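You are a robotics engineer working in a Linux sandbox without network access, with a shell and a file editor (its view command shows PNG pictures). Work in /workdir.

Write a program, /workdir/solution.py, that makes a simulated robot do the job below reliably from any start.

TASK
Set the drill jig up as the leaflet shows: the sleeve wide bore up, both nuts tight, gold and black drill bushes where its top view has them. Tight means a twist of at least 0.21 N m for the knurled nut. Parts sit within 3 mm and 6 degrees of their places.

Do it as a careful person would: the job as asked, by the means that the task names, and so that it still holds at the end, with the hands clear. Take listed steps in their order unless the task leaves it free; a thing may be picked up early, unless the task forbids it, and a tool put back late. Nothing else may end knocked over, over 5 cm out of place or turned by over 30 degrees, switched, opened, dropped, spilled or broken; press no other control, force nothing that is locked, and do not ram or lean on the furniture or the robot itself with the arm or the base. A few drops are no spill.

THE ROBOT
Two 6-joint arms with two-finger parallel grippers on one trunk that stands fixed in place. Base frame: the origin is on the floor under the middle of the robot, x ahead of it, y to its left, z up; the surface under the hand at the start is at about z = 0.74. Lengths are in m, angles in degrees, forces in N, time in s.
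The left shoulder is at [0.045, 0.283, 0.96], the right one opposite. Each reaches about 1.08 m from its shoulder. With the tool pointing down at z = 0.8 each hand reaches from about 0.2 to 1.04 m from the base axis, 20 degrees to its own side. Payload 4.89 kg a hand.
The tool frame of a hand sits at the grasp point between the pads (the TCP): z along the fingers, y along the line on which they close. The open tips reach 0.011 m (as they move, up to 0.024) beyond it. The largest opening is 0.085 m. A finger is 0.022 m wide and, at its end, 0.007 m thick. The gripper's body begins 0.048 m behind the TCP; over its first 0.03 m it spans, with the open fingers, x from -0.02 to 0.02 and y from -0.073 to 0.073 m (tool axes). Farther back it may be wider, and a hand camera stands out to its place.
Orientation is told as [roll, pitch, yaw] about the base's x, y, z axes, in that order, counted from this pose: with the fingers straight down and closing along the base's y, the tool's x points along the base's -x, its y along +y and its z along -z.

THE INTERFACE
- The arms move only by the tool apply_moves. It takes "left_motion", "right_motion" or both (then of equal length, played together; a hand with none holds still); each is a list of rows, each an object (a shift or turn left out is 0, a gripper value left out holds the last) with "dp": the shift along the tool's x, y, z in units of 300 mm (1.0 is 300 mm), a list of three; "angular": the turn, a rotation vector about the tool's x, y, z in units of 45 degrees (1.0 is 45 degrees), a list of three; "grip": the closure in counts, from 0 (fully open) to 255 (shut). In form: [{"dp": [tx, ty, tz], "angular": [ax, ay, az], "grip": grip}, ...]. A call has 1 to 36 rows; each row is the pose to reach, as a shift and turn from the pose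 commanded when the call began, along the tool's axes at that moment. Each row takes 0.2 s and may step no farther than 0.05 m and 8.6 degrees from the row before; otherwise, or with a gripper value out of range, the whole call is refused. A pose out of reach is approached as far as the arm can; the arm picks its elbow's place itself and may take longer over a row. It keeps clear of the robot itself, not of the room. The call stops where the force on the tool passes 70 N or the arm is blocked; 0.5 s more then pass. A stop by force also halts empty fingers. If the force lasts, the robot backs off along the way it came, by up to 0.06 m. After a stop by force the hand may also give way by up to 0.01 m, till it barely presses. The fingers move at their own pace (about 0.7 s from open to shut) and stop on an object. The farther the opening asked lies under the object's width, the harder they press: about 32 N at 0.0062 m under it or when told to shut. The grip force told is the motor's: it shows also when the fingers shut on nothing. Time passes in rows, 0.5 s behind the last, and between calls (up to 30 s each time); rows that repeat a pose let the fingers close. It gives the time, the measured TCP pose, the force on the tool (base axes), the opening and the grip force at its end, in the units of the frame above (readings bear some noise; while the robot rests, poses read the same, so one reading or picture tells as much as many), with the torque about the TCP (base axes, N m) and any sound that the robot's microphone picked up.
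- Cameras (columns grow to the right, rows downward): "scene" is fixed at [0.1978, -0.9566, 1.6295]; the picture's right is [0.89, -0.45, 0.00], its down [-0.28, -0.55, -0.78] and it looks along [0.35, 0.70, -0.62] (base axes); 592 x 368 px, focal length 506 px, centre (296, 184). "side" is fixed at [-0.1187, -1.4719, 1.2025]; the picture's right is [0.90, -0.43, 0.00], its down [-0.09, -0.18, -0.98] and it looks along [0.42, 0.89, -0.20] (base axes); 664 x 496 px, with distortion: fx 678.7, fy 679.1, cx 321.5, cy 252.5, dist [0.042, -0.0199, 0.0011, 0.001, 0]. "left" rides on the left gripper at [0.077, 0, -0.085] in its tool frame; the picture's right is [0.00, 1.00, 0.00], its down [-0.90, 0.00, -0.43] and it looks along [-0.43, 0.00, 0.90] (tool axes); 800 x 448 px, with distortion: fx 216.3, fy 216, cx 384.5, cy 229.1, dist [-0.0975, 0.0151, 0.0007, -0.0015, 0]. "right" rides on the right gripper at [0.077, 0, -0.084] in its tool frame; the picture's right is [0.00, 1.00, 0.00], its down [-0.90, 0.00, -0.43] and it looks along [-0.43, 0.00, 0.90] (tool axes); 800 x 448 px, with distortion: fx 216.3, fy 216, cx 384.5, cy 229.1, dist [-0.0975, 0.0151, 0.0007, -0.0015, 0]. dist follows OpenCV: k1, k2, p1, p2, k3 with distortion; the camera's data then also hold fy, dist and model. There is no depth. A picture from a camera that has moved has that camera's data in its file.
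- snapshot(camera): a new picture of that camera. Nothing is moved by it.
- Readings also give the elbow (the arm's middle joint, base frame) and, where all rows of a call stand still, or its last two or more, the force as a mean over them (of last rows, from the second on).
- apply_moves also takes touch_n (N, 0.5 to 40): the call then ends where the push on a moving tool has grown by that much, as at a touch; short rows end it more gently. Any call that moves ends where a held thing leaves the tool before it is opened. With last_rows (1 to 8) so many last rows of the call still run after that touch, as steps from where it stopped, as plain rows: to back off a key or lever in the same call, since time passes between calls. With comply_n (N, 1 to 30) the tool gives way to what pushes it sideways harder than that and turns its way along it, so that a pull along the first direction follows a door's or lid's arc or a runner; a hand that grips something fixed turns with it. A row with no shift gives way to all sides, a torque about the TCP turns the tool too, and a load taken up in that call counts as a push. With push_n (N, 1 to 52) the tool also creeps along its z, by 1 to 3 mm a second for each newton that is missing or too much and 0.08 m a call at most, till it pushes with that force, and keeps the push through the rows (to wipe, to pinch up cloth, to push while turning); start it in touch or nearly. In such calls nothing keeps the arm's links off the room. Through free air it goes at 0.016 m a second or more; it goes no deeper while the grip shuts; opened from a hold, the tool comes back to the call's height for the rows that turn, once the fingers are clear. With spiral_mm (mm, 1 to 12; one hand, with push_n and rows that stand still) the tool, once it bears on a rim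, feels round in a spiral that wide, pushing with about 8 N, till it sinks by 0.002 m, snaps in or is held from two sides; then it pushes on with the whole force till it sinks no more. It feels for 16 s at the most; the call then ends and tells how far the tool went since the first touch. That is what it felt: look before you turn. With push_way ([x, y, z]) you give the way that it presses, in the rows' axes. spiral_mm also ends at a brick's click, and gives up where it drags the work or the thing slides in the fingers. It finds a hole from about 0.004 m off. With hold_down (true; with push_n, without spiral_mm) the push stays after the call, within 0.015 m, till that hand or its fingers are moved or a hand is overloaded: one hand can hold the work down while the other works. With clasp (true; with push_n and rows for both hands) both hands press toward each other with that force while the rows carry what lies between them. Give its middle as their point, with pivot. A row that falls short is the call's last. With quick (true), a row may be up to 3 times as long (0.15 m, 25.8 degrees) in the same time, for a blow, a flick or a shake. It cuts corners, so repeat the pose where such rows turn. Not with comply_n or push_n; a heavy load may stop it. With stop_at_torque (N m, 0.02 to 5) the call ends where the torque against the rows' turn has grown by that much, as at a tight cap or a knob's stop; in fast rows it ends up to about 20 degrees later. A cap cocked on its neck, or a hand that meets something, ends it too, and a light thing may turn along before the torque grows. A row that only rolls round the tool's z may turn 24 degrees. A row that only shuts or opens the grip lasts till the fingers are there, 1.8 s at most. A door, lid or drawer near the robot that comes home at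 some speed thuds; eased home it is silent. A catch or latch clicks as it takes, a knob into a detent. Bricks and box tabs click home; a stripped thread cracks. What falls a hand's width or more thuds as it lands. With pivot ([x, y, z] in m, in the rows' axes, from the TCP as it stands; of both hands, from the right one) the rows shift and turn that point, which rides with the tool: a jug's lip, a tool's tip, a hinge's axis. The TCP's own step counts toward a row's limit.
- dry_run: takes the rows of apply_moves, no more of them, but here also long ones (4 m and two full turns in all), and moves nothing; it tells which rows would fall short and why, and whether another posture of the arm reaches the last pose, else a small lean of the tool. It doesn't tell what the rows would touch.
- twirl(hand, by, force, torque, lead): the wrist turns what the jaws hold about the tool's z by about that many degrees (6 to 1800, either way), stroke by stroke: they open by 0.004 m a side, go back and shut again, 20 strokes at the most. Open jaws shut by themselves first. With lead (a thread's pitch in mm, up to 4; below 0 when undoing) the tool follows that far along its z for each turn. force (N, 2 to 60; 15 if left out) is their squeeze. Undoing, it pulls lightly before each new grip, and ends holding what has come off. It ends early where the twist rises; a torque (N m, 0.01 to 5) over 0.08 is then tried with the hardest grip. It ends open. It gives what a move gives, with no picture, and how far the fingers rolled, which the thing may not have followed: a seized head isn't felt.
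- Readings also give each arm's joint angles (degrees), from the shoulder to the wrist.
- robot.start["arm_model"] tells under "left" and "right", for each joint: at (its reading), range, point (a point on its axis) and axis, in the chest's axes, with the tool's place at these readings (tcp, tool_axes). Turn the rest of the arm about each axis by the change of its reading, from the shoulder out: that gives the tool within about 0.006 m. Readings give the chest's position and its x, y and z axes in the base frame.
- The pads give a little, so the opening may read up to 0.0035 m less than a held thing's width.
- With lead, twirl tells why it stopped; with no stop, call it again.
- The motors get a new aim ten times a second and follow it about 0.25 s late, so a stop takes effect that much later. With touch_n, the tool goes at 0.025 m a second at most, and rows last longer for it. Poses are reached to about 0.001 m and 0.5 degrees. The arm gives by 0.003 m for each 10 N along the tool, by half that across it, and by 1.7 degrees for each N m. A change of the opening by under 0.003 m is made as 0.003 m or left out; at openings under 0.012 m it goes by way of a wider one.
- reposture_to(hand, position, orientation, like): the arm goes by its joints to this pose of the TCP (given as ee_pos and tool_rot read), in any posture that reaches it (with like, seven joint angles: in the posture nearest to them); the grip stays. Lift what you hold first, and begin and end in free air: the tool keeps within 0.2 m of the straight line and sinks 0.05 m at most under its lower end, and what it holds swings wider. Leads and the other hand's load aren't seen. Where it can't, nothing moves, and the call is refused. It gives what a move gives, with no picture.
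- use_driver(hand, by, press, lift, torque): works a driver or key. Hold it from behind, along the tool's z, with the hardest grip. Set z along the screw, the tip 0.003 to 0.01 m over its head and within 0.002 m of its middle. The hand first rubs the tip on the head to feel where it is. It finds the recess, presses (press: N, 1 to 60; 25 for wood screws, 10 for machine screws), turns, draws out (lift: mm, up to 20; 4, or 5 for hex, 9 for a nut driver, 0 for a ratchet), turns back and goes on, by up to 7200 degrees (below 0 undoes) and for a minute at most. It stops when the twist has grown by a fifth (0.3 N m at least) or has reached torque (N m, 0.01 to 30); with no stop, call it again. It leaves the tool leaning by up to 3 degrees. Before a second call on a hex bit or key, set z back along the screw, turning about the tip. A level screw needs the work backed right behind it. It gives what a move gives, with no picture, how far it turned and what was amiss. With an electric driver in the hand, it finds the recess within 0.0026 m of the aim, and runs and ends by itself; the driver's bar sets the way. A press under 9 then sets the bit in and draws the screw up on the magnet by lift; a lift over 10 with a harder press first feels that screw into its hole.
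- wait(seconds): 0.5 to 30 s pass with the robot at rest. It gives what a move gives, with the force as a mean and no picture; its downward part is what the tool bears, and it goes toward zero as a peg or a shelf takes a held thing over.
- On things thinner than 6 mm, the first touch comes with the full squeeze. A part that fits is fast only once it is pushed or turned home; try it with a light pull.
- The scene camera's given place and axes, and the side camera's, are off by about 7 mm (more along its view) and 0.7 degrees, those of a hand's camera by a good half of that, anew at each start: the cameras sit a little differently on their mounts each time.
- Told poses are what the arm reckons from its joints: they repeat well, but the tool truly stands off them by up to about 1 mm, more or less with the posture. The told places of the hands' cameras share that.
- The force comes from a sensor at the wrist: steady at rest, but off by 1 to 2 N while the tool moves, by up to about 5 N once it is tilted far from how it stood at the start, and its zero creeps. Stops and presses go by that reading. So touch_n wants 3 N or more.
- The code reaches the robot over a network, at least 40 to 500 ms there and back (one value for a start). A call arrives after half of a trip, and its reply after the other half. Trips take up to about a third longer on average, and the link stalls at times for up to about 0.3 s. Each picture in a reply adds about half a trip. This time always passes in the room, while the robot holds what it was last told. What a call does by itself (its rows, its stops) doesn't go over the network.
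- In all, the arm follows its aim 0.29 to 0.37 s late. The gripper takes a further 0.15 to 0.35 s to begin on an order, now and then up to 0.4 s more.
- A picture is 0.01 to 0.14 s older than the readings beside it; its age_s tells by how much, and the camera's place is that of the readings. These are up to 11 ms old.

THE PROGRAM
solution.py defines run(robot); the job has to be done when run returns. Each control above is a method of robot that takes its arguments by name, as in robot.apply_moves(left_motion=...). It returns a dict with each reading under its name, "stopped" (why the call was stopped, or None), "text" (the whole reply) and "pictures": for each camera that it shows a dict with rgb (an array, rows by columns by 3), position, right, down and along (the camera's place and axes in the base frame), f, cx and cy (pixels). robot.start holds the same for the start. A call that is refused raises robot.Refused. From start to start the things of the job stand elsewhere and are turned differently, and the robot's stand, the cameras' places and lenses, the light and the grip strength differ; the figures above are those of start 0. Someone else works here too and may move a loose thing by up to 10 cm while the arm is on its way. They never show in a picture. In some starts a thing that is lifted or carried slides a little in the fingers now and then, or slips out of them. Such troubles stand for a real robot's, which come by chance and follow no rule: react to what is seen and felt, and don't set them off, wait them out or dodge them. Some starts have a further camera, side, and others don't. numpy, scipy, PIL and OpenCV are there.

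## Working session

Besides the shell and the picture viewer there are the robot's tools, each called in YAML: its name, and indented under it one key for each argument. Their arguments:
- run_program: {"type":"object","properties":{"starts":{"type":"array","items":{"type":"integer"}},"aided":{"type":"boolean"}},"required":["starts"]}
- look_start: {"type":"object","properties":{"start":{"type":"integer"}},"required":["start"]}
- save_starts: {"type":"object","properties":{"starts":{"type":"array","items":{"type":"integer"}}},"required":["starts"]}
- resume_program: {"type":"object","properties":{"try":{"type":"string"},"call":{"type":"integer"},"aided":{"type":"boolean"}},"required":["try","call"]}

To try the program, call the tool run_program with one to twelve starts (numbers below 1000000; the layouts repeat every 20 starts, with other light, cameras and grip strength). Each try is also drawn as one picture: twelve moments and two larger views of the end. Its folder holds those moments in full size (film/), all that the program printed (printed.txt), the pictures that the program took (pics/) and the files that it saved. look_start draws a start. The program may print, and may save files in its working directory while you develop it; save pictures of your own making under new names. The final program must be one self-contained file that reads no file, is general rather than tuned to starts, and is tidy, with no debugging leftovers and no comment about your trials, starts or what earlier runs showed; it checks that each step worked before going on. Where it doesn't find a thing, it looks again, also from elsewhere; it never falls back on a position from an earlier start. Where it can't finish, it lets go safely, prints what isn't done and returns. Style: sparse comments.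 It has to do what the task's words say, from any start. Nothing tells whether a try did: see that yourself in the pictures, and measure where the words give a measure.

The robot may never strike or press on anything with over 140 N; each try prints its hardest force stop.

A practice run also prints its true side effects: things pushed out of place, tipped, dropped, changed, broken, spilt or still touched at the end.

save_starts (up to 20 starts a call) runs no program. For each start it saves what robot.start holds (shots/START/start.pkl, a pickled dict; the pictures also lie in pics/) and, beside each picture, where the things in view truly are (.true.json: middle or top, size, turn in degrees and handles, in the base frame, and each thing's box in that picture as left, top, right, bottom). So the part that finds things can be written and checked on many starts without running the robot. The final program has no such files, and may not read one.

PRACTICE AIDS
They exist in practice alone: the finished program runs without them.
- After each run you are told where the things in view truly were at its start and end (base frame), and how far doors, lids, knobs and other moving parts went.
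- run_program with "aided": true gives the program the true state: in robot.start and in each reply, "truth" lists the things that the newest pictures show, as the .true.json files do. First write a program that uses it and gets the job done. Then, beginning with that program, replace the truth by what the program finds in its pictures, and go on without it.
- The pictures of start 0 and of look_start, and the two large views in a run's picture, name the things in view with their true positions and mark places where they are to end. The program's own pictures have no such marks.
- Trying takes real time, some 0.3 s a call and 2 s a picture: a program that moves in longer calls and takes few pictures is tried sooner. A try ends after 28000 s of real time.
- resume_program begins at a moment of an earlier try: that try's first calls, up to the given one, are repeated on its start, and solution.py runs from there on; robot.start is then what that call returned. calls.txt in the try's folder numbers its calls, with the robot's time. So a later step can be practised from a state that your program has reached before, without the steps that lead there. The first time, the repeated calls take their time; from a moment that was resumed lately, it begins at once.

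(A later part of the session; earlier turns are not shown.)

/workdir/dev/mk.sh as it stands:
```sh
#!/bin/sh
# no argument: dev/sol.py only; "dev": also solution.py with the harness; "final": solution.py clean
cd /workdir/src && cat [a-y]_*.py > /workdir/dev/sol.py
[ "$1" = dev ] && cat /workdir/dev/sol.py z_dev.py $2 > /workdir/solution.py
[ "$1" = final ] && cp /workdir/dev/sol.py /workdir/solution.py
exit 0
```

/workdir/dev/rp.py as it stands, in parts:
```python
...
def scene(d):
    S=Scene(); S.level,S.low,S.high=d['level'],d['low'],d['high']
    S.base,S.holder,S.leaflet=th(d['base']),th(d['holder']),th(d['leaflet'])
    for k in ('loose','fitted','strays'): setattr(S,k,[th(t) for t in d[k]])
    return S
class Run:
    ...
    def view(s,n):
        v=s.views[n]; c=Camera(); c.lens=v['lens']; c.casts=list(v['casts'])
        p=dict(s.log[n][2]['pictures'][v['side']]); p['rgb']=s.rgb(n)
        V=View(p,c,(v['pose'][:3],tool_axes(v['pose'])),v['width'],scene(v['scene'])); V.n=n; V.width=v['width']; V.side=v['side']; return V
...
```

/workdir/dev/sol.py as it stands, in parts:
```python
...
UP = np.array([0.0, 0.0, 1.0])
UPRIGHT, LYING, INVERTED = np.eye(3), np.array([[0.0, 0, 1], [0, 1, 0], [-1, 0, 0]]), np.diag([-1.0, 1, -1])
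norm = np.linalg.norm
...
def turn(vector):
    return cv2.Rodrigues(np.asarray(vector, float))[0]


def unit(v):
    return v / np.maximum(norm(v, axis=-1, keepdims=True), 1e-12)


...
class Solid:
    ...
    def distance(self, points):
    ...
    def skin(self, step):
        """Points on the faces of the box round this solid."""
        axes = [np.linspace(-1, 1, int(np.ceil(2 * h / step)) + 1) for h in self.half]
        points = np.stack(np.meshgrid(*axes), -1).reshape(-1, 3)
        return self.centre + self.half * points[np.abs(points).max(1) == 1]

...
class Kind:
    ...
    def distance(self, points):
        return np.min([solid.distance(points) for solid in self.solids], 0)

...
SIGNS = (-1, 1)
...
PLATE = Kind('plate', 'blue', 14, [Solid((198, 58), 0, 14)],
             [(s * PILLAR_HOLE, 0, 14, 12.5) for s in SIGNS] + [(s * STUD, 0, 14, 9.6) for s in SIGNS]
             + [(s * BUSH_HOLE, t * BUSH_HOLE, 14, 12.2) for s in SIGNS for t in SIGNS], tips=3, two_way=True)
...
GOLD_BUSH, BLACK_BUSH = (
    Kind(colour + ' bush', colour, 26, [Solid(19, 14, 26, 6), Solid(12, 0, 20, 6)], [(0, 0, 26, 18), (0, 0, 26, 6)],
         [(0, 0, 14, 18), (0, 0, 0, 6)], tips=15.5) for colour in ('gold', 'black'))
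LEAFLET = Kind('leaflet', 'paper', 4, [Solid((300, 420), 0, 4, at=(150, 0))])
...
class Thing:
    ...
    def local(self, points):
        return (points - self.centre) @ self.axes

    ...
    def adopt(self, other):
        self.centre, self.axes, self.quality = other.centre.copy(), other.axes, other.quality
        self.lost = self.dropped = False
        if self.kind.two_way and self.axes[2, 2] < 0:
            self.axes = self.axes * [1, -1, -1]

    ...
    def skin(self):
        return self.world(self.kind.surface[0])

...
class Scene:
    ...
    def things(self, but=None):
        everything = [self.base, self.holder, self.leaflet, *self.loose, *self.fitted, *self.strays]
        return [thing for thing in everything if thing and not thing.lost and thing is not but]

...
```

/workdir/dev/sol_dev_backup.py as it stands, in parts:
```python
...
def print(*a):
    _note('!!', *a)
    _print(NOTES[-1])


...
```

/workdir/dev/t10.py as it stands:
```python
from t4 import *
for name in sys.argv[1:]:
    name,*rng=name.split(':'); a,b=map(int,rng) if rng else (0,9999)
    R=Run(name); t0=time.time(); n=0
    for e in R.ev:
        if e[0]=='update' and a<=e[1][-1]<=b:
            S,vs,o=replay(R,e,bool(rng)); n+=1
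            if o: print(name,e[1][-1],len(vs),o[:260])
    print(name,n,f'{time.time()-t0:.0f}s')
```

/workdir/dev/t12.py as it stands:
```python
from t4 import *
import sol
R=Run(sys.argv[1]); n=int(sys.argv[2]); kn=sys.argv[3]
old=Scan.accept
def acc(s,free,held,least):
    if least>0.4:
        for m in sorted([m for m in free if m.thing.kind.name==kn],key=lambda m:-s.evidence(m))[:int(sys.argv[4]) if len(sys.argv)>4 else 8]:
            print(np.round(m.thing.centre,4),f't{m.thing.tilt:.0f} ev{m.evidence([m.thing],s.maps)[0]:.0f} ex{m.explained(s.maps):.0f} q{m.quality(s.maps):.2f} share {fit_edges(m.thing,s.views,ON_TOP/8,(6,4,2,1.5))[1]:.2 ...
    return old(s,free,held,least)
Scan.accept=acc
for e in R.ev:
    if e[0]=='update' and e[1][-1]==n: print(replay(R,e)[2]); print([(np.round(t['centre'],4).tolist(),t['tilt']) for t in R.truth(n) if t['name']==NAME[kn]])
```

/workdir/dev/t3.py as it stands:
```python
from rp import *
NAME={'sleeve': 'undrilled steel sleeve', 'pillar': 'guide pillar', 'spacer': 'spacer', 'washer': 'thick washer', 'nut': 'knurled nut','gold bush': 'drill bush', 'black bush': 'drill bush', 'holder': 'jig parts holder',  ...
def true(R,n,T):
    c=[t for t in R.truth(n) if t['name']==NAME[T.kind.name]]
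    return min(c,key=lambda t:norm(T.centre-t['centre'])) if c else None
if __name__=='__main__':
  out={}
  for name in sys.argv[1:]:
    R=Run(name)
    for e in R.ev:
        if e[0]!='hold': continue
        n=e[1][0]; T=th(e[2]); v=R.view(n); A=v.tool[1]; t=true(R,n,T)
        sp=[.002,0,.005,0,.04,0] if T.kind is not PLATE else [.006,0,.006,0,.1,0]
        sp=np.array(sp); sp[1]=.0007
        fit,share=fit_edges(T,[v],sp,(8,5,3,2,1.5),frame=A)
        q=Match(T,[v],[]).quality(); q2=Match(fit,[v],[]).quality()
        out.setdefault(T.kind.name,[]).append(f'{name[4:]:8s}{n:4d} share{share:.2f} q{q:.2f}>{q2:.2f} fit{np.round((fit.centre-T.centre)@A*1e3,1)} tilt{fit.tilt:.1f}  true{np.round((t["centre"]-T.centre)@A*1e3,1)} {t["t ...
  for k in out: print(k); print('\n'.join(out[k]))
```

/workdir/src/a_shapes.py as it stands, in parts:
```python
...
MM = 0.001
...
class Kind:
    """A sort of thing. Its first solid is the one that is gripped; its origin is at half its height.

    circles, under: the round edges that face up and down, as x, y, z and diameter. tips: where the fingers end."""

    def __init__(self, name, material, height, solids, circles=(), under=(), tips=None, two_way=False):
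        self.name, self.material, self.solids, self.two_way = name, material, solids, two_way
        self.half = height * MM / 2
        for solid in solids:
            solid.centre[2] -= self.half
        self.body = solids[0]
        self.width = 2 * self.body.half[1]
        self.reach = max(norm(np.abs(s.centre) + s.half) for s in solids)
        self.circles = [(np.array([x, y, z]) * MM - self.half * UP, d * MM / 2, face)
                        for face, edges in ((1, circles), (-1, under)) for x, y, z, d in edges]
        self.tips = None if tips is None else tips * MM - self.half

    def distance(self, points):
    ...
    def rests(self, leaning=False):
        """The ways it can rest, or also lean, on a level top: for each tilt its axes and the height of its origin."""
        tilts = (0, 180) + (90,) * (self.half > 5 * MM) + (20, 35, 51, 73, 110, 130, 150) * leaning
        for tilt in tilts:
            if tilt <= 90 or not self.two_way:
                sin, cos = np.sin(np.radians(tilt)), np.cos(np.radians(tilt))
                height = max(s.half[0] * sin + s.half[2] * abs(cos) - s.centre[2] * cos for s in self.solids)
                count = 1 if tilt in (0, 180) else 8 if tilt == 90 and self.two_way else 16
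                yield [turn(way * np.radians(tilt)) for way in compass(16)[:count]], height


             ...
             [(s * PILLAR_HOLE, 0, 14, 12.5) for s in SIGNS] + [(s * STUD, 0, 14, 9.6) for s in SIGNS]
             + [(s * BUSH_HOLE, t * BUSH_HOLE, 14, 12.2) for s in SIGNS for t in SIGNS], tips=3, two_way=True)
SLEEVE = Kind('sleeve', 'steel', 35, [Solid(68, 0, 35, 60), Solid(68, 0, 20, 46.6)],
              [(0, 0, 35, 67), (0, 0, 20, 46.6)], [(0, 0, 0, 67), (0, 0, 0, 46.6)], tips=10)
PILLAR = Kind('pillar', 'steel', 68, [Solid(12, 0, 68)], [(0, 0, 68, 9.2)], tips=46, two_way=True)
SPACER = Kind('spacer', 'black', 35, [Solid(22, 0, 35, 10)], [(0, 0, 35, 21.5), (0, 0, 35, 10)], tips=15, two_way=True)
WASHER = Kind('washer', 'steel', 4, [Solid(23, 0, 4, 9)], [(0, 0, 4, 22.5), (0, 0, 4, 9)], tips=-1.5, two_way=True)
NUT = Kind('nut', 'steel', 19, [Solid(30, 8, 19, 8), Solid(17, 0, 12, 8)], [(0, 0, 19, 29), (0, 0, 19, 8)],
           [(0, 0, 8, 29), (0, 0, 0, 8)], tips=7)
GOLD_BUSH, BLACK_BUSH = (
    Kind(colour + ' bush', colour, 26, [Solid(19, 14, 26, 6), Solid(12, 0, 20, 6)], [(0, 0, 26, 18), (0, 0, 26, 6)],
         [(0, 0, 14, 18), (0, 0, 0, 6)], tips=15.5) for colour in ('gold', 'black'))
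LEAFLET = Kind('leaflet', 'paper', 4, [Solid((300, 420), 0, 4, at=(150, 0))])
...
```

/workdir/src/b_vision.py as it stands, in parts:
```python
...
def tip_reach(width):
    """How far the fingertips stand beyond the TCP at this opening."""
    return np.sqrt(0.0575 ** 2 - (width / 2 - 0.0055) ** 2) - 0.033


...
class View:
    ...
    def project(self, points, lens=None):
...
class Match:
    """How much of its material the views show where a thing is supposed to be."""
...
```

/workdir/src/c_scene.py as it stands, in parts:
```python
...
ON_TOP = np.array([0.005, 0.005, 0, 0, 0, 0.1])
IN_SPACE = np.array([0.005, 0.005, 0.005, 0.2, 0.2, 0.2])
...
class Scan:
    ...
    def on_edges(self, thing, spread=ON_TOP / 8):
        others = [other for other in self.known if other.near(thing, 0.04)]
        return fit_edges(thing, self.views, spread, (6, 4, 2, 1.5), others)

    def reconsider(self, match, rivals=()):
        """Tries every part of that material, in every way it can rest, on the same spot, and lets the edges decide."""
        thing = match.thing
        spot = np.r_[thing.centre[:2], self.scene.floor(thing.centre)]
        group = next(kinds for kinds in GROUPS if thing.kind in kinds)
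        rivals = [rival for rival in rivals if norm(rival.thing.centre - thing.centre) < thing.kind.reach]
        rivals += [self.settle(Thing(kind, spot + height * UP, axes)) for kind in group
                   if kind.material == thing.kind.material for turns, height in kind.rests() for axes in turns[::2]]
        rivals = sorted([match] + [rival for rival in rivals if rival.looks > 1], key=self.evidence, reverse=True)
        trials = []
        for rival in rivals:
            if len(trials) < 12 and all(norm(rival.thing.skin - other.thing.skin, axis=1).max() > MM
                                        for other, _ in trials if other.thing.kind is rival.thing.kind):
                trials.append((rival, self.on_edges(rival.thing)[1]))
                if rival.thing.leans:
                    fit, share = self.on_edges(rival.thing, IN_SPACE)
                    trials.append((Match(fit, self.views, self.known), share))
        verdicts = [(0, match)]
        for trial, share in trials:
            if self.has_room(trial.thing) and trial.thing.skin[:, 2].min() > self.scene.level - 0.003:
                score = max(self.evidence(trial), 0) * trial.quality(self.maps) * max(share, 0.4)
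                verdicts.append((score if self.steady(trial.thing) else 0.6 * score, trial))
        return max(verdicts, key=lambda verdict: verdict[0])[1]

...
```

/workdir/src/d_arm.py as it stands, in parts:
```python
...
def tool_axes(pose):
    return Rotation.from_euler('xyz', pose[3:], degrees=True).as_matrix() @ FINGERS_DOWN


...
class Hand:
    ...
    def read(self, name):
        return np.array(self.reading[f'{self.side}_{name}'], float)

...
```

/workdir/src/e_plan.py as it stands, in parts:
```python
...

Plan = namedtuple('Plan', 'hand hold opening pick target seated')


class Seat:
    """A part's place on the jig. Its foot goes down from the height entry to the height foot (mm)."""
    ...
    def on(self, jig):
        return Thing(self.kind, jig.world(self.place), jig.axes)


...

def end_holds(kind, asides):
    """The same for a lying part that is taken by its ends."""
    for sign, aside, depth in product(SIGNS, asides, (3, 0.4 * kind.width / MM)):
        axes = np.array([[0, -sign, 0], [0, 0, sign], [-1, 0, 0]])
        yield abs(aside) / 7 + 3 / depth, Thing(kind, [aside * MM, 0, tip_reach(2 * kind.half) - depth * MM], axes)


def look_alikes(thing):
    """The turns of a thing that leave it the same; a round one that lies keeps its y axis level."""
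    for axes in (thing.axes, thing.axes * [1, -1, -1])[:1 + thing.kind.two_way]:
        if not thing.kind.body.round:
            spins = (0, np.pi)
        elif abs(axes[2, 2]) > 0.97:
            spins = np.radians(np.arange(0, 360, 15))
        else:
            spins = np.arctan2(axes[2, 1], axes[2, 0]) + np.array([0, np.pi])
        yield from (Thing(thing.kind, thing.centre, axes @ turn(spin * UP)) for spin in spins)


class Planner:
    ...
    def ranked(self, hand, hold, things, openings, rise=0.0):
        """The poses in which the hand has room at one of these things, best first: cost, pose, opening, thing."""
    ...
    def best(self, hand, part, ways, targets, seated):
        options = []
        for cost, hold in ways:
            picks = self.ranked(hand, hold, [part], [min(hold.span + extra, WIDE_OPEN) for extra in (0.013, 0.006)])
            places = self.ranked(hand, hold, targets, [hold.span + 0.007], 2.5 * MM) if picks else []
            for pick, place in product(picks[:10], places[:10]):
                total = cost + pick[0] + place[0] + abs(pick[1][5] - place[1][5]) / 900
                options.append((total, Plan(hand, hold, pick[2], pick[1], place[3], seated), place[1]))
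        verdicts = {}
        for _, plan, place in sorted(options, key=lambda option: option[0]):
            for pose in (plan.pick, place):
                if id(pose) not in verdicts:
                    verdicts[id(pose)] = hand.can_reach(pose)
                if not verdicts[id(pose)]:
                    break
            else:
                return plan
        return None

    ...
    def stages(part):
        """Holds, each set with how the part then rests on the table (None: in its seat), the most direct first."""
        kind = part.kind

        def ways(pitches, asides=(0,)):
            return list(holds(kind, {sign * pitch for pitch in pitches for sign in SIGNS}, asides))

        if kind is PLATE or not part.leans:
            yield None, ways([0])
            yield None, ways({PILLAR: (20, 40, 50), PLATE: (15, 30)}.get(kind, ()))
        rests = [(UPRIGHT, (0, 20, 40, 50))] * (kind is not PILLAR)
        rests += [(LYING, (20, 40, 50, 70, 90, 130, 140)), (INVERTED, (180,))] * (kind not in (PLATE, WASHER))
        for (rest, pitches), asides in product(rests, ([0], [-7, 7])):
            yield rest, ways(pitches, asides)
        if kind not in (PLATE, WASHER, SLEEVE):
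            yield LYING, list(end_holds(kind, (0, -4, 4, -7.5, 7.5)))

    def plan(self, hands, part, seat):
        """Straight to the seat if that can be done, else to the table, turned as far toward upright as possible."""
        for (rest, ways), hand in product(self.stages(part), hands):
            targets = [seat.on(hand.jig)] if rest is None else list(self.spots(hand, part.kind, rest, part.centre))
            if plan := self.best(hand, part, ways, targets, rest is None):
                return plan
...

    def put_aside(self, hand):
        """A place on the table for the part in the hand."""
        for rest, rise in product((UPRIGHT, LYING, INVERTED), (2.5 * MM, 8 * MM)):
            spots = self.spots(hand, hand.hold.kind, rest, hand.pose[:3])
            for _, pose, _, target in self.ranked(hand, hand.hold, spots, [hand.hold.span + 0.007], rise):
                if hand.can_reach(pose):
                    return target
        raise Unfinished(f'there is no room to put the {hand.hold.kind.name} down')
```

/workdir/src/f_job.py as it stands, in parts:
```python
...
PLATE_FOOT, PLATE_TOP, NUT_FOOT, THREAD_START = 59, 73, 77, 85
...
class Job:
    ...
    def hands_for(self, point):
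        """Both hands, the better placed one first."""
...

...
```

```bash
cd /workdir; ps aux | grep t10 | head; cat /tmp/r1.txt; cat dev/t6.py dev/t7.py | head -90
```

```text
agent    10574  0.0  0.0   7696  3252 ?        S    07:27   0:00 timeout 560 python3 t10.py 010_start2 010_start6 010_start8 010_start9 012_start12 012_start13 012_start16
agent    10685  0.0  0.0   4320  2620 ?        S    07:32   0:00 grep t10
from t4 import *
from dbg import *
def gauge_views(R,side):
    ns=[n for n,v in R.views.items() if v['side']==side and v['scene']['base']][:7]
    vs=[R.view(n) for n in ns]; cam=Camera()
    for v in vs: v.lens=cam.lens
    return vs,cam,th(R.views[ns[0]]['scene']['base'])
def true_base(R):
    t=[t for n in R.views for t in R.truth(n) if t['name']=='drill jig base'][0]; return np.array([*t['centre'][:2],.752])
def draw(T,vs,size=400):
    out=[]
    for v in vs:
        P=v.project(T.world(T.kind.outline[0])); c=(P.max(0)+P.min(0))/2; k=size/(np.ptp(P,axis=0).max()+30)
        a=cv2.warpAffine(v.rgb,np.array([[k,0,size/2-k*c[0]],[0,k,size/2-k*c[1]]]),(size,size),flags=cv2.INTER_CUBIC).clip(0,255).astype(np.uint8)
        for q in (P-c)*k+size/2: a[int(round(q[1])),int(round(q[0]))]=(255,0,0)
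        out.append(a)
    return out
if __name__=='__main__':
    R=Run(sys.argv[1]); vs,cam,base=gauge_views(R,sys.argv[2]); print((base.centre-true_base(R))*1e3,base.axes[0])
    spread,reaches=[0.01,0.01,0,0,0,0.05],(9,7,5,3,2,1.5)
    im=draw(base,vs[:3],500)
    b,share=fit_edges(base,vs[:3],spread,reaches,calibrate=True); print(share,(b.centre-true_base(R))*1e3,np.round(cam.lens/LENS_SPREAD,1))
    b,share=fit_edges(b,vs,spread,reaches[2:],calibrate=True); print(share,(b.centre-true_base(R))*1e3,np.round(cam.lens/LENS_SPREAD,1))
    save([np.hstack(im),np.hstack(draw(b,vs[:3],500))])
from t6 import *
import time
rng=np.random.default_rng(0)
spread=[0.01,0.01,0,0,0,0.05]
SCH={'old':(9,7,5,3,2,1.5),'wide':(24,18,13,9,6,4,2,1.5),'w2':(30,20,20,12,12,7,4,2,1.5)}
res={k:[] for k in SCH}
for name in ('007_start0','007_start1','007_start14','007_start15','008_start3','008_start4','008_start5','008_start7','008_start17'):
    R=Run(name)
    for side in ('right','left'):
        vs,cam,base=gauge_views(R,side); tb=true_base(R); o=''
        starts=[(np.zeros(6),np.zeros(10))]+[(np.r_[rng.normal(0,.005,2),0,0,0,rng.normal(0,.03)],rng.normal(0,1,10)*LENS_SPREAD*(np.arange(10)<6)) for _ in range(3)]
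        for k,re in SCH.items():
            o+=' '+k
            for ch,l in starts:
                for v in vs:
                    if not hasattr(v,'m0'): v.m0=(v.mount,v.mount_axes)
                    v.mount,v.mount_axes=v.m0; v.mount,v.mount_axes=v.pose(l)
                cam.lens[:]=0; t0=time.time()
                b,share=fit_edges(base.moved(ch),vs[:3],spread,re,calibrate=True)
                e=norm((b.centre-tb)[:2])*1e3; res[k].append((e,share,time.time()-t0)); o+=f' {e:.1f}/{share:.2f}'
        print(name[4:],side[0],o)
for k,r in res.items(): r=np.array(r); print(k,(r[:,0]>2.5).sum(),(r[:,1]<.75).sum(),r[:,2].mean())
```

```bash
cd /workdir; dev/mk.sh; cat > dev/p3.py <<'E'
from t4 import *
class Fake:
    def __init__(s,R): s.start=R.log[0][2]
rng=np.random.default_rng(int(sys.argv[1])); N=int(sys.argv[2]); only=sys.argv[3:] 
names=['010_start2','010_start6','010_start8','010_start9','010_start10','012_start11','012_start13','012_start16','012_start18']
Rs=[Run(n) for n in names]
for it in range(N):
    R=Rs[rng.integers(len(Rs))]
    ups=[e for e in R.ev if e[0]=='update']
    S=scene(ups[rng.integers(len(ups))][6]); J=Job(Fake(R)); J.scene=J.planner.scene=S
    for h in J.hands: h.scene=S; h.jig=S.base
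    J.seats+=[Seat(k,19,19*s,PLATE_FOOT,PLATE_TOP) for k,s in ((GOLD_BUSH,1),(BLACK_BUSH,-1))]
    free=[s for s in J.seats if not any(norm((f.centre-s.on(S.base).centre)[:2])<.004 and abs(f.centre[2]-s.on(S.base).centre[2])<.01 and (f.kind is s.kind or 'bush' in f.kind.name and 'bush' in s.kind.name) for f in S.fitted)]
    if not free: continue
    seat=free[0]; parts=[p for p in S.loose if p.kind is seat.kind]
    if not parts or seat.kind is PLATE or only and seat.kind.name.split()[-1] not in only: continue
    part=parts[0]; part.lost=True
    rests=[(t,h) for t,h in part.kind.rests(True) if round(np.degrees(np.arccos(t[0][2,2]))) in (0,90,180,{'nut':51}.get(part.kind.name,73 if 'bush' in part.kind.name else 0))]
    turns,h=rests[rng.integers(len(rests))]; axes=turn(rng.uniform(0,7)*UP)@turns[0]
    while 1:
        c=np.r_[S.base.centre[:2]+rng.uniform(-1,1,2)*[.2,.35],S.level+h]; T=Thing(part.kind,c,axes)
        if c[0]>S.low[0]+.03 and S.leaflet.local(c)[2]>0 and min(o.distance(T.skin).min() for o in S.things())>0.002: break
    cramped=rng.random()<.6
    if cramped:
        o=min(S.things(),key=lambda o:o.distance(T.centre)); way=unit((o.centre-c)*[1,1,0])
        if o.kind is LEAFLET: way=np.array([1.,0,0])
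        for _ in range(300):
            if min(o.distance(T.skin).min() for o in S.things())<.001: break
            T.centre+=way*.001
    part.adopt(T); out=f'{R.name[4:]} {part.kind.name} t{part.tilt:.0f} '+(min(S.things(part),key=lambda o:o.distance(T.skin).min()).kind.name if cramped else 'free')+':'
    t0=time.time()
    for step in range(6):
        try: p=J.planner.plan(J.hands_for(part.centre),part,seat)
        except Trouble as e: out+=' FAIL '+str(np.round(part.centre,3)); break
        out+=f' [{p.hand.side[0]} x{p.hold.centre[0]*1e3:.0f} {"ends " if p.hold.span!=part.kind.width else ""}{np.degrees(np.arccos(-tool_axes(p.pick)[2,2])):.0f}>'+('seat]' if p.seated else f't{p.target.tilt:.0f}]')
        if p.seated: break
        part.adopt(p.target)
    else: out+=' LOOP'
    print(out,f'{time.time()-t0:.0f}s',flush=True)
E
cd dev; timeout 400 python3 p3.py 0 60; cat /tmp/r1.txt | grep -v "2  STRAY nut \[ 0.849"
```

```text
start16 nut t90 free: [l x1 50>t0] [l x0 0>seat] 2s
start8 washer t0 free: [l x0 0>seat] 0s
start11 nut t0 base: [l x0 0>seat] 0s
start2 gold bush t0 free: [l x0 0>seat] 0s
start10 pillar t90 base: [r x9 40>seat] 0s
start11 gold bush t73 free: [l x1 33>t0] [l x0 0>seat] 2s
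start10 washer t0 base: [l x-7 0>t0] [l x0 0>seat] 6s
start9 gold bush t180 base: [l x-7 0>t180] [l x-0 0>t180] [l x-0 0>t180] [l x-0 0>t180] [l x-0 0>t180] [l x-0 0>t180] LOOP 40s
start9 gold bush t180 leaflet: FAIL [ 1.137 -0.199  0.753] 6s
start16 nut t0 holder: [r x0 0>seat] 0s
start18 spacer t90 base: [l x-5 40>t0] [l x0 0>seat] 2s
start2 gold bush t73 free: [l x1 33>t0] [l x0 0>seat] 3s
start10 black bush t0 free: [l x0 0>seat] 0s
start10 sleeve t180 free: [r x-4 40>t90] [r x4 50>t0] [r x0 0>seat] 7s
start13 pillar t90 free: [r x9 40>seat] 0s
start18 pillar t90 free: [l x-9 40>seat] 0s
start9 gold bush t0 leaflet: [l x4 40>t0] [l x0 0>seat] 5s
start10 nut t180 free: [l x-4 50>t90] [l x1 50>t0] [l x0 0>seat] 4s
start10 sleeve t90 free: [r x0 50>t0] [l x0 0>seat] 2s
start13 pillar t0 black bush: [l x0 0>seat] 0s
start16 nut t0 base: [l x0 0>seat] 0s
start11 sleeve t0 black bush: [r x0 0>seat] 0s
start10 gold bush t73 leaflet: FAIL [0.753 0.204 0.749] 1s
start11 black bush t180 base: [l x-7 0>t180] [l x-0 0>t180] [l x-0 0>t180] [l x-0 0>t180] [l x-0 0>t180] [l x-0 0>t180] LOOP 42s
start16 nut t0 black bush: [l x0 0>seat] 0s
start2 black bush t90 base: [l x-8 ends 0>t90] [l x1 40>t0] [l x0 0>seat] 2s
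start10 spacer t0 free: [r x0 0>seat] 0s
start9 nut t51 base: [l x-12 1>t0] [l x0 0>seat] 2s
start2 pillar t0 free: [l x0 0>seat] 0s
start16 nut t90 free: [r x-5 40>t0] [r x0 0>seat] 2s
start2 nut t51 black bush: [l x4 11>t0] [l x0 0>seat] 4s
start6 nut t0 free: [r x0 0>seat] 0s
start2 washer t0 leaflet: FAIL [0.896 0.345 0.742] 6s
start18 spacer t90 free: [l x0 40>t0] [l x0 0>seat] 1s
start6 gold bush t73 base: FAIL [0.437 0.181 0.749] 2s
start13 pillar t90 free: [l x12 0>t90] [l x9 40>seat] 3s
start2 pillar t90 holder: [r x-24 0>t90] [r x-9 40>seat] 2s
start6 gold bush t90 base: FAIL [0.377 0.114 0.749] 2s
start11 sleeve t90 spacer: [l x4 50>t0] [l x0 0>seat] 1s
start2 washer t0 free: [l x0 0>seat] 0s
start10 pillar t0 free: [l x0 0>seat] 0s
start18 gold bush t90 base: [l x-4 ends nan>t90] [l x-1 40>t0] [l x0 0>seat] 3s
start10 spacer t90 free: [l x0 40>t0] [l x0 0>seat] 3s
start18 gold bush t180 base: [l x-7 0>t180] [l x-0 0>t180] [l x-0 0>t180] [l x-0 0>t180] [l x-0 0>t180] [l x-0 0>t180] LOOP 41s
start9 washer t0 free: [r x0 0>seat] 0s
start8 gold bush t0 free: [l x0 0>seat] 0s
start6 sleeve t180 plate: [l x-5 50>t90] [l x4 50>t0] [r x0 0>seat] 7s
start8 gold bush t0 gold bush: [r x0 0>seat] 0s
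start13 pillar t0 free: [l x0 0>seat] 0s
start9 gold bush t90 base: [l x-14 20>t90] [l x-1 40>t0] [l x0 0>seat] 2s
start18 pillar t90 holder: [r x9 40>seat] 1s
start13 pillar t90 gold bush: [l x24 0>t90] [l x0 40>seat] 2s
start9 nut t51 base: [l x12 1>t0] [l x0 0>seat] 2s
start18 gold bush t0 leaflet: [r x0 0>seat] 0s
start9 washer t0 leaflet: FAIL [1.14  0.312 0.742] 7s
start2 nut t0 free: [l x0 0>seat] 0s
010_start2 16 23s
010_start6 297 2  | gold bush LOST
010_start6 24 52s
010_start8 312 2  STRAY black bush [ 0.611 -0.089  0.778]
010_start8 331 2  STRAY spacer [ 0.613 -0.093  0.775] STRAY black bush [ 0.662 -0.08   0.78 ]
010_start8 351 2  STRAY spacer [ 0.613 -0.093  0.775]
010_start8 372 2  STRAY spacer [ 0.613 -0.093  0.775] STRAY black bush [ 0.664 -0.086  0.777]
010_start8 15 21s
010_start9 15 25s
012_start12 96 8  | nut LOST
012_start12 132 8  | nut LOST
012_start12 8 87s
012_start13 46 7  | sleeve 2.7mm t0/0 q0.82 | pillar LOST | gold bush LOST
012_start13 56 2  | pillar LOST | gold bush LOST
012_start13 77 2  | pillar 19.3mm t35/0 q0.58 | gold bush LOST
012_start13 99 2  | pillar LOST | gold bush LOST
012_start13 105 2  | pillar LOST | gold bush LOST
012_start13 124 2  | pillar LOST | gold bush LOST
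012_start13 128 2  | pillar LOST | gold bush LOST
012_start13 164 7  | pillar 30.2mm t0/31 q0.31
012_start13 24 79s
012_start16 391 2  | nut 9.0mm t134/51 q0.54 | black bush LOST
012_start16 395 2  | black bush 2.1mm t90/74 q0.81
012_start16 405 2  | nut 4.9mm t51/51 q0.51 | black bush 1.3mm t90/74 q0.82
012_start16 415 2  | nut LOST | black bush 2.2mm t90/74 q0.90
012_start16 421 2  | nut LOST
012_start16 443 2  | nut LOST
012_start16 447 2  | nut LOST
012_start16 466 2  | nut LOST
012_start16 485 2  | nut LOST
012_start16 504 2  | nut ? | nut LOST | gold bush ?
012_start16 521 2  | nut LOST
012_start16 540 2  | nut LOST
012_start16 559 2  | nut ? | nut LOST | gold bush ?
012_start16 577 2  | nut LOST
012_start16 597 2  | nut LOST
012_start16 33 60s/workdir/dev/p3.py:35: RuntimeWarning: invalid value encountered in arccos
  out+=f' [{p.hand.side[0]} x{p.hold.centre[0]*1e3:.0f} {"ends " if p.hold.span!=part.kind.width else ""}{np.degrees(np.arccos(-tool_axes(p.pick)[2,2])):.0f}>'+('seat]' if p.seated else f't{p.target.tilt:.0f}]')
```

```bash
cd /workdir/dev; python3 t10.py 012_start13:46:77 ; python3 t12.py 012_start16 395 nut;  python3 t12.py 012_start16 405 nut; python3 t12.py 012_start16 415 nut; python3 - <<'E'
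from t4 import *
R=Run('012_start16')
for e in R.ev:
    if e[0]=='update' and 385<e[1][-1]<420: print(e[1])
out=[]
for e in R.ev:
    if e[0]=='update' and 385<e[1][-1]<420:
        col=[]
        for n in e[1]:
            v=R.view(n); c=v.project(np.array([0.674,0.072,0.753])); k=4; size=300
            col.append(cv2.warpAffine(v.rgb,np.array([[k,0,size/2-k*c[0]],[0,k,size/2-k*c[1]]]),(size,size),flags=cv2.INTER_CUBIC).clip(0,255).astype(np.uint8))
        out.append(np.vstack(col))
cv2.imwrite('m.png',np.hstack(out)[...,::-1])
E
```

```text
012_start13 46 7  | sleeve 2.7mm t0/0 q0.82 | pillar 1.3mm t0/0 q0.82 | pillar LOST | spacer 0.8mm t0/0 q0.84 | spacer 0.8mm t0/0 q0.78 | plate 0.4mm t0/0 q0.00 | washer 1.6mm t0/0 q0.89 | washer 2.2mm t0/0 q0.88 | nut 1.4mm t0/0 q0.98 | nut 2.0mm t0/0 q0.95 | black bush 0.9mm
012_start13 56 2  | sleeve 0.8mm t0/0 q0.95 | pillar LOST | gold bush LOST
012_start13 77 2  | pillar 2.0mm t0/0 q0.90 | pillar 1.7mm t0/0 q0.80 | washer 1.7mm t0/0 q0.98 | washer 2.2mm t0/0 q1.00 | gold bush LOST
012_start13 3 19s
[0.6745 0.0721 0.7524] t51 ev172 ex264 q0.62 share 0.61 0.64
[0.6734 0.0714 0.7548] t90 ev175 ex191 q0.44 share 0.15 0.25
[0.6715 0.0699 0.7572] t110 ev146 ex177 q0.43 share 0.30 0.38
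[0.6701 0.0703 0.7525] t35 ev87 ex174 q0.21 share 0.32 0.31
[0.6739 0.0748 0.7574] t130 ev82 ex170 q0.25 share 0.31 0.30
[0.6761 0.067  0.7546] t73 ev101 ex101 q0.30 share 0.09 0.32
[0.6744 0.0768 0.7493] t180 ev48 ex86 q0.06 share 0.32 0.39
[0.6715 0.0763 0.7493] t0 ev27 ex49 q0.03 share 0.33 0.34
 | nut 0.7mm t51/51 q0.62 | black bush 2.1mm t90/74 q0.81 | gold bush 0.9mm t0/0 q0.73
[([0.433, -0.208, 0.75], 0), ([0.674, 0.072, 0.753], 51)]
[0.6759 0.0708 0.7548] t90 ev167 ex167 q0.36 share 0.26 0.36
[0.6786 0.0735 0.7524] t51 ev160 ex160 q0.51 share 0.32 0.32
[0.6737 0.0715 0.7548] t90 ev143 ex143 q0.36 share 0.27 0.51
[0.673  0.07   0.7572] t110 ev125 ex125 q0.37 share 0.19 0.37
[0.6755 0.0668 0.7546] t73 ev85 ex85 q0.26 share 0.32 0.32
[0.6735 0.076  0.7574] t130 ev40 ex76 q0.17 share 0.28 0.50
[0.5902 0.1771 0.8263] t0 ev0 ex0 q0.00 share 0.00 0.00
[0.5932 0.1651 0.8343] t0 ev-18 ex-18 q-0.93 share 0.00 0.00
 | nut 4.9mm t51/51 q0.51 | black bush 1.3mm t90/74 q0.82 | gold bush 1.0mm t0/0 q0.44
[([0.433, -0.208, 0.75], 0), ([0.674, 0.072, 0.753], 51)]
[0.5872 0.1621 0.8343] t0 ev0 ex0 q0.00 share 0.00 0.00
[0.5872 0.1621 0.8263] t0 ev0 ex0 q0.00 share 0.00 0.00
[0.7484 0.024  0.7572] t110 ev-24 ex-24 q-0.32 share 0.18 0.39
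[0.7569 0.0265 0.7546] t73 ev-33 ex-33 q-0.25 share 0.31 0.31
[0.7587 0.0206 0.7574] t130 ev-42 ex-42 q-0.25 share 0.03 0.27
[0.7529 0.0289 0.7548] t90 ev-44 ex-44 q-0.31 share 0.19 0.40
[0.6785 0.073  0.7548] t90 ev-65 ex-65 q-0.14 share 0.24 0.25
[0.7621 0.0236 0.7524] t51 ev-82 ex-82 q-0.56 share 0.27 0.33
 | nut LOST | black bush 2.2mm t90/74 q0.90 | gold bush 1.0mm t0/0 q0.86
[([0.433, -0.208, 0.75], 0), ([0.674, 0.072, 0.753], 51)]
[389, 391]
[393, 395]
[402, 405]
[413, 415]
```

View /workdir/dev/m.png

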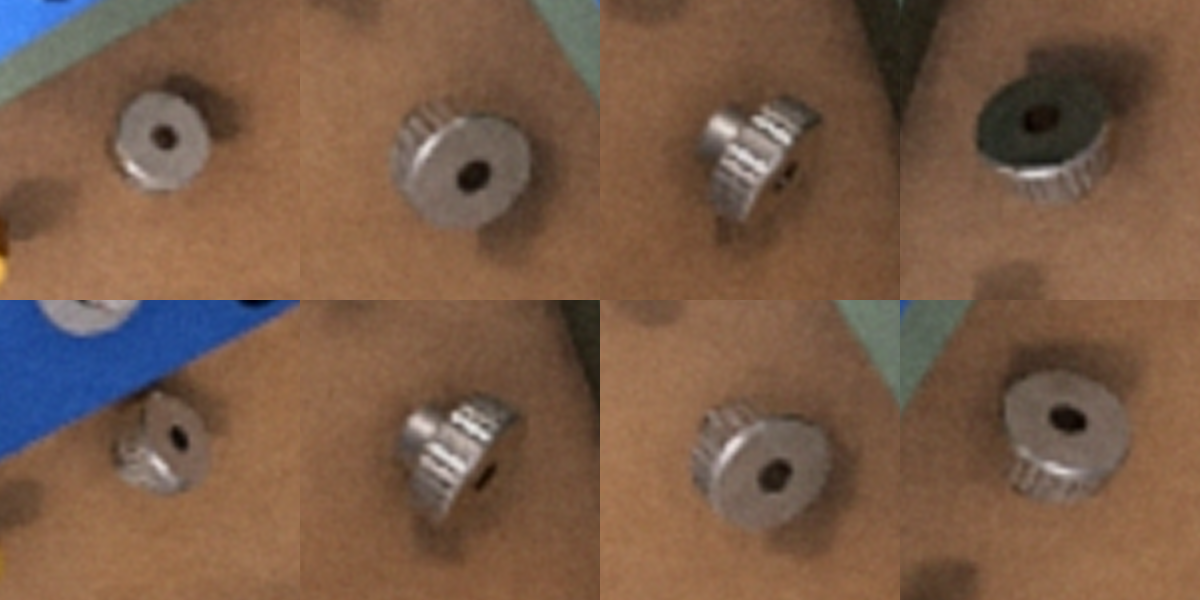

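```bash
cd /workdir; python3 - <<'E'
p='src/a_shapes.py'; s=open(p).read()
s=s.replace('''    circles, under: the round edges that face up and down, as x, y, z and diameter. tips: where the fingers end."""

    def __init__(self, name, material, height, solids, circles=(), under=(), tips=None, two_way=False):
        self.name, self.material, self.solids, self.two_way = name, material, solids, two_way
''','''    circles, under: the round edges that face up and down, as x, y, z and diameter. tips: where the fingers end.
    tilts: those at which it can rest on a level top."""

    def __init__(self, name, material, height, solids, circles=(), under=(), tips=None, tilts=(0,)):
        self.name, self.material, self.solids, self.tilts = name, material, solids, tilts
        self.two_way = 180 not in tilts
''')
s=s.replace('''        tilts = (0, 180) + (90,) * (self.half > 5 * MM) + (20, 35, 51, 73, 110, 130, 150) * leaning
        for tilt in tilts:
''','''        for tilt in sorted({*self.tilts, *(20, 35, 51, 74, 110, 130, 150) * leaning}):
''')
s=s.replace("tips=3, two_way=True)","tips=3)")
s=s.replace("[(0, 0, 0, 67), (0, 0, 0, 46.6)], tips=10)","[(0, 0, 0, 67), (0, 0, 0, 46.6)], tips=10, tilts=(0, 90, 180))")
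s=s.replace("tips=46, two_way=True)","tips=46, tilts=(0, 90))")
s=s.replace("tips=15, two_way=True)","tips=15, tilts=(0, 90))")
s=s.replace("tips=-1.5, two_way=True)","tips=-1.5)")
s=s.replace("(0, 0, 0, 8)], tips=7)","(0, 0, 0, 8)], tips=7, tilts=(0, 51, 90, 180))")
s=s.replace("[(0, 0, 14, 18), (0, 0, 0, 6)], tips=15.5) for colour in ('gold', 'black'))","[(0, 0, 14, 18), (0, 0, 0, 6)], tips=15.5, tilts=(0, 74, 90, 180)) for colour in ('gold', 'black'))")
open(p,'w').write(s)
p='src/c_scene.py'; s=open(p).read()
s=s.replace('''        verdicts = [(0, match)]
        for trial, share in trials:''','''        for turns, height in thing.kind.rests() if max(share for _, share in trials) < 0.7 else ():
            for axes in turns[:len(turns) * (thing.kind in self.sought)]:
                fit, share = self.on_edges(Thing(thing.kind, spot + height * UP, axes), ON_TOP * [1, 1, 0, 0, 0, 3])
                trials.append((Match(fit, self.views, self.known), share))
        verdicts = [(0, match)]
        for trial, share in trials:''')
open(p,'w').write(s)
E
grep -n "two_way" src/*.py; dev/mk.sh; cd dev; cat >> t12.py <<'E'
E
sed -i 's/^Scan.accept=acc/Scan.accept=acc\nimport os\nif os.environ.get("V"):\n    oh=Scan.steady\n    def st(s,t):\n        r=oh(s,t); m=Match(t,s.views,s.known)\n        if t.kind.name==kn: print("   ",np.round(t.centre,4),f"t{t.tilt:.0f} y{np.degrees(np.arctan2(t.axes[1,2],t.axes[0,2])):.0f} ex{s.evidence(m):.0f} q{m.quality(s.maps):.2f} sh{s.on_edges(t)[1]:.2f}",r)\n        return r\n    Scan.steady=st/' t12.py; python3 t10.py 012_start16:391:415; V=1 python3 t12.py 012_start16 405 nut 0
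```

```text
src/a_shapes.py:93:        self.two_way = 180 not in tilts
src/a_shapes.py:137:            if tilt <= 90 or not self.two_way:
src/a_shapes.py:140:                count = 1 if tilt in (0, 180) else 8 if tilt == 90 and self.two_way else 16
src/a_shapes.py:190:        if self.kind.two_way and self.axes[2, 2] < 0:
src/e_plan.py:55:    for axes in (thing.axes, thing.axes * [1, -1, -1])[:1 + thing.kind.two_way]:
012_start16 391 2  | nut 1.2mm t51/51 q0.62 | black bush LOST | gold bush 1.4mm t0/0 q0.96
012_start16 395 2  | nut 0.8mm t51/51 q0.66 | black bush 1.8mm t73/74 q0.87 | gold bush 0.9mm t0/0 q0.73
012_start16 405 2  | nut 3.5mm t53/51 q0.55 | black bush 1.5mm t74/74 q0.87 | gold bush 1.0mm t0/0 q0.44
012_start16 415 2  | nut LOST | black bush 2.7mm t74/74 q0.87 | gold bush 1.0mm t0/0 q0.86
012_start16 4 23s
    [0.6759 0.0708 0.7548] t90 y-122 ex167 q0.36 sh0.26 True
    [0.6756 0.0713 0.7548] t90 y-128 ex150 q0.30 sh0.19 True
    [0.6786 0.0735 0.7524] t51 y61 ex147 q0.51 sh0.32 True
    [0.6777 0.0724 0.7557] t50 y55 ex121 q0.45 sh0.35 True
    [0.6741 0.0713 0.7548] t90 y14 ex144 q0.36 sh0.22 True
    [0.6764 0.0758 0.7524] t51 y69 ex140 q0.53 sh0.19 True
    [0.6747 0.0722 0.7556] t44 y71 ex95 q0.27 sh0.34 True
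    [0.6756 0.0705 0.7548] t90 y-101 ex134 q0.28 sh0.30 True
    [0.6749 0.0728 0.7524] t51 y124 ex127 q0.49 sh0.54 True
    [0.6754 0.0731 0.7499] t53 y118 ex131 q0.55 sh0.59 True
    [0.6786 0.0739 0.7524] t51 y67 ex127 q0.47 sh0.28 True
    [0.6784 0.0738 0.7493] t0 y0 ex-184 q-0.25 sh0.29 True
    [0.6787 0.072  0.7524] t51 y-74 ex-65 q-0.23 sh0.32 True
    [0.6774 0.0779 0.7524] t51 y-55 ex-63 q-0.27 sh0.41 True
    [0.6745 0.0702 0.7524] t51 y-24 ex-4 q-0.09 sh0.33 True
    [0.6758 0.0703 0.7524] t51 y-12 ex1 q-0.10 sh0.34 True
    [0.6752 0.0728 0.7524] t51 y-0 ex69 q0.06 sh0.29 True
    [0.6758 0.073  0.7524] t51 y11 ex96 q0.20 sh0.36 True
    [0.6739 0.073  0.7524] t51 y35 ex137 q0.31 sh0.30 True
    [0.6758 0.0721 0.7524] t51 y58 ex136 q0.41 sh0.32 True
    [0.6822 0.0738 0.7524] t51 y118 ex-31 q-0.26 sh0.33 True
    [0.6821 0.0733 0.7524] t51 y123 ex-11 q-0.17 sh0.39 True
    [0.6746 0.0732 0.7524] t51 y123 ex131 q0.51 sh0.54 True
    [0.6791 0.0784 0.7524] t51 y-179 ex9 q-0.14 sh0.32 True
    [0.6791 0.0771 0.7524] t51 y-173 ex35 q-0.07 sh0.32 True
    [0.6753 0.0765 0.7524] t51 y-132 ex73 q-0.12 sh0.36 True
    [0.6781 0.0759 0.7524] t51 y-143 ex54 q-0.15 sh0.37 True
    [0.6842 0.0696 0.7524] t51 y-142 ex-83 q-0.51 sh0.32 True
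    [0.6793 0.0747 0.7548] t90 y-107 ex57 q0.03 sh0.42 True
    [0.6763 0.0717 0.7548] t90 y-66 ex76 q0.18 sh0.43 True
    [0.6787 0.0785 0.7548] t90 y-42 ex-77 q-0.35 sh0.38 True
    [0.6753 0.0753 0.7548] t90 y-13 ex-10 q-0.05 sh0.38 True
    [0.6767 0.075  0.7548] t90 y-3 ex23 q0.04 sh0.36 True
    [0.6779 0.0706 0.7548] t90 y27 ex52 q0.12 sh0.43 True
    [0.6803 0.0709 0.7548] t90 y59 ex-28 q-0.09 sh0.32 True
    [0.68   0.0708 0.7548] t90 y58 ex-47 q-0.12 sh0.32 True
    [0.6802 0.0714 0.7548] t90 y84 ex-9 q-0.10 sh0.41 True
    [0.674  0.0744 0.7548] t90 y122 ex17 q-0.12 sh0.35 True
    [0.6778 0.0776 0.7548] t90 y139 ex-58 q-0.27 sh0.39 True
    [0.6782 0.075  0.7548] t90 y172 ex61 q0.04 sh0.33 True
    [0.6782 0.0749 0.7548] t90 y172 ex60 q0.07 sh0.34 True
    [0.675  0.0778 0.7548] t90 y-146 ex42 q-0.03 sh0.40 True
    [0.6731 0.0779 0.7548] t90 y-139 ex19 q-0.13 sh0.44 True
    [0.6812 0.0757 0.7548] t90 y-107 ex-1 q-0.11 sh0.40 True
    [0.6796 0.0741 0.7493] t180 y-89 ex-168 q-0.26 sh0.20 True
 | nut 3.5mm t53/51 q0.55 | black bush 1.5mm t74/74 q0.87 | gold bush 1.0mm t0/0 q0.44
[([0.433, -0.208, 0.75], 0), ([0.674, 0.072, 0.753], 51)]
```

```bash
cd /workdir; python3 - <<'E'
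p='src/c_scene.py'; s=open(p).read()
a=s.index("        for turns, height in thing.kind.rests() if max(share"); b=s.index("        verdicts = [(0, match)]")
s=s[:a]+s[b:]
s=s.replace('''            if len(trials) < 12 and all(''','''            if len(trials) < 15 and all(''')
s=s.replace('''                if rival.thing.leans:
                    fit, share = self.on_edges(rival.thing, IN_SPACE)
''','''                for spread in (ON_TOP, IN_SPACE) * bool(rival.thing.leans):
                    fit, share = self.on_edges(rival.thing, spread)
''')
s=s.replace("trial.thing.skin[:, 2].min() > self.scene.level - 0.003","trial.thing.skin[:, 2].min() > self.scene.level - 0.002")
open(p,'w').write(s)

p='src/e_plan.py'; s=open(p).read()
a=s.index("def end_holds(kind, asides):"); b=s.index("def look_alikes(thing):")
s=s[:a]+'''def end_holds(kind):
    """The same for a lying part that is taken by its ends."""
    for sign, aside, depth, slant in product(SIGNS, (0, -4, 4, -7.5, 7.5), (3, 0.4 * kind.width / MM), (0, -20, 20)):
        axes = np.array([[0, -sign, 0], [0, 0, sign], [-1, 0, 0]]) @ turn(np.radians(slant) * UP)
        centre = [aside * MM, 0, tip_reach(2 * kind.half) - depth * MM]
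        yield abs(aside) / 7 + abs(slant) / 20 + 3 / depth, Thing(kind, centre, axes)


'''+s[b:]
s=s.replace("list(end_holds(kind, (0, -4, 4, -7.5, 7.5)))","list(end_holds(kind))")
s=s.replace('''            places = self.ranked(hand, hold, targets, [hold.span + 0.007], 2.5 * MM) if picks else []
            for pick, place in product(picks[:10], places[:10]):
                total = cost + pick[0] + place[0] + abs(pick[1][5] - place[1][5]) / 900
                options.append((total, Plan(hand, hold, pick[2], pick[1], place[3], seated), place[1]))
''','''            for rise in RISES[:2 - seated] if picks else ():
                places = self.ranked(hand, hold, targets, [hold.span + 0.007], rise)
                for pick, place in product(picks[:10], places[:10]):
                    total = cost + pick[0] + place[0] + abs(pick[1][5] - place[1][5]) / 900 + rise / MM
                    options.append((total, Plan(hand, hold, pick[2], pick[1], place[3], seated), place[1]))
                if places:
                    break
''')
s=s.replace("product((UPRIGHT, LYING, INVERTED), (2.5 * MM, 8 * MM))","product((UPRIGHT, LYING, INVERTED), RISES)")
s=s.replace("Plan = namedtuple('Plan', 'hand hold opening pick target seated')\n","Plan = namedtuple('Plan', 'hand hold opening pick target seated')\nRISES = (2.5 * MM, 8 * MM)  # how far above its place a part may be let go\n")
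open(p,'w').write(s)
E
dev/mk.sh; cd dev; sed -i 's/if o.kind is LEAFLET: way=np.array(\[1.,0,0\])/if o.kind is LEAFLET: way=np.array([1.,0,0]); cramped=abs(o.local(c)[1])<.2/; s/        for _ in range(300):/        for _ in range(300*cramped):/; s/-tool_axes(p.pick)\[2,2\]/-tool_axes(p.pick)[2,2]*.99999/' p3.py; (timeout 500 python3 p3.py 1 90 > /tmp/p1.txt 2>&1 &); python3 t10.py 012_start16:391:415 012_start12:96:168; timeout 380 python3 p3.py 2 120 bush nut | grep -E "FAIL|LOOP|t180|ends"; grep -E "FAIL|LOOP" /tmp/p1.txt; wc -l /tmp/p1.txt
```

```text
012_start16 391 2  | nut 9.0mm t134/51 q0.54 | black bush LOST | gold bush 1.4mm t0/0 q0.96
012_start16 395 2  | nut 1.1mm t51/51 q0.65 | black bush 1.8mm t73/74 q0.87 | gold bush 0.9mm t0/0 q0.73
012_start16 405 2  | nut 1.4mm t51/51 q0.52 | black bush 1.5mm t74/74 q0.87 | gold bush 1.0mm t0/0 q0.44
012_start16 415 2  | nut LOST | black bush 2.7mm t74/74 q0.87 | gold bush 1.0mm t0/0 q0.86
012_start16 4 15s
012_start12 96 8  | sleeve 0.5mm t31/31 q0.75 | pillar 1.1mm t0/0 q0.92 | pillar 0.5mm t0/0 q0.63 | spacer 0.6mm t0/0 q0.88 | spacer 0.5mm t0/0 q0.87 | plate 0.3mm t0/0 q0.00 | washer 0.9mm t0/0 q0.63 | washer 1.6mm t0/0 q0.82 | nut 1.8mm t0/0 q0.93 | nut LOST | black bush 1.3
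012_start12 114 8  | sleeve 0.7mm t32/31 q0.80 | pillar 1.4mm t0/0 q0.78 | pillar 0.6mm t0/0 q0.74 | spacer 0.6mm t0/0 q0.87 | spacer 0.5mm t0/0 q0.84 | plate 0.3mm t0/0 q0.00 | washer 1.4mm t0/0 q0.91 | washer 1.5mm t0/0 q0.87 | nut 1.8mm t0/0 q0.97 | nut 2.2mm t0/0 q0.95 | bl
012_start12 132 8  | sleeve 0.8mm t33/31 q0.81 | pillar 1.9mm t0/0 q0.66 | pillar 1.3mm t0/0 q0.65 | spacer 0.5mm t0/0 q0.85 | spacer 0.5mm t0/0 q0.87 | plate 0.5mm t0/0 q0.00 | washer 1.3mm t0/0 q0.91 | washer 1.5mm t0/0 q0.91 | nut 1.5mm t0/0 q0.97 | nut LOST | black bush 1.7
012_start12 150 8  | sleeve 0.6mm t32/31 q0.80 | pillar 1.4mm t0/0 q0.93 | pillar 0.5mm t0/0 q0.71 | spacer 0.6mm t0/0 q0.89 | spacer 0.5mm t0/0 q0.88 | plate 0.6mm t0/0 q0.00 | washer 1.3mm t0/0 q0.65 | washer 1.5mm t0/0 q0.84 | nut 1.4mm t0/0 q0.93 | nut 1.7mm t0/0 q0.92 | bl
012_start12 168 8  | sleeve 0.7mm t31/31 q0.79 | pillar 1.1mm t0/0 q0.80 | pillar 0.6mm t0/0 q0.76 | spacer 0.8mm t0/0 q0.86 | spacer 0.7mm t0/0 q0.84 | plate 0.5mm t0/0 q0.00 | washer 1.2mm t0/0 q0.91 | washer 1.1mm t0/0 q0.86 | nut 1.8mm t0/0 q0.98 | nut 2.1mm t0/0 q0.96 | bl
012_start12 5 91s
start6 nut t51 nut: FAIL [ 0.396 -0.184  0.752] 2s
start16 nut t180 base: [l x7 0>t180] [l x-4 50>t90] [l x1 50>t0] [l x0 0>seat] 13s
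start11 black bush t90 leaflet: FAIL [ 0.844 -0.078  0.75 ] 2s
start2 nut t51 holder: FAIL [ 0.484 -0.309  0.752] 2s
start2 nut t180 free: [r x-4 50>t90] [r x1 50>t0] [r x0 0>seat] 5s
start18 gold bush t90 base: FAIL [0.622 0.167 0.749] 2s
start11 black bush t180 free: [r x-4 50>t90] [r x1 50>t0] [r x0 0>seat] 6s
start2 black bush t180 free: [r x1 40>t90] [r x-1 40>t0] [r x0 0>seat] 6s
start9 black bush t180 free: [r x-4 50>t90] [r x1 50>t0] [r x0 0>seat] 5s
start10 gold bush t180 free: [l x1 40>t90] [l x-1 40>t0] [l x0 0>seat] 4s
start18 black bush t180 base: [l x-7 0>t180] [l x-4 50>t90] [l x1 50>t0] [l x0 0>seat] 14s
start2 nut t180 free: [l x-4 50>t90] [l x1 50>t0] [l x0 0>seat] 6s
start10 gold bush t90 gold bush: [r x4 ends 0>t90] [r x1 50>t0] [r x0 0>seat] 3s
start8 gold bush t90 base: FAIL [ 0.576 -0.035  0.749] 2s
start6 nut t180 holder: [r x-0 0>t180] [r x4 40>t90] [r x-1 40>t0] [r x0 0>seat] 11s
start6 nut t180 free: [l x-4 50>t90] [l x1 50>t0] [l x0 0>seat] 7s
start16 nut t90 base: [r x-8 ends 0>t90] [r x-5 40>t0] [r x0 0>seat] 4s
start11 nut t180 base: [l x4 40>t90] [l x-5 40>t0] [l x0 0>seat] 6s
start6 nut t180 base: [l x-0 0>t180] [l x-4 50>t90] [l x-5 40>t0] [r x0 0>seat] 12s
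start10 nut t90 leaflet: FAIL [0.762 0.119 0.754] 1s
start10 nut t51 base: FAIL [ 0.651 -0.077  0.752] 2s
start16 nut t90 holder: FAIL [ 0.594 -0.062  0.755] 2s
78 /tmp/p1.txt
```

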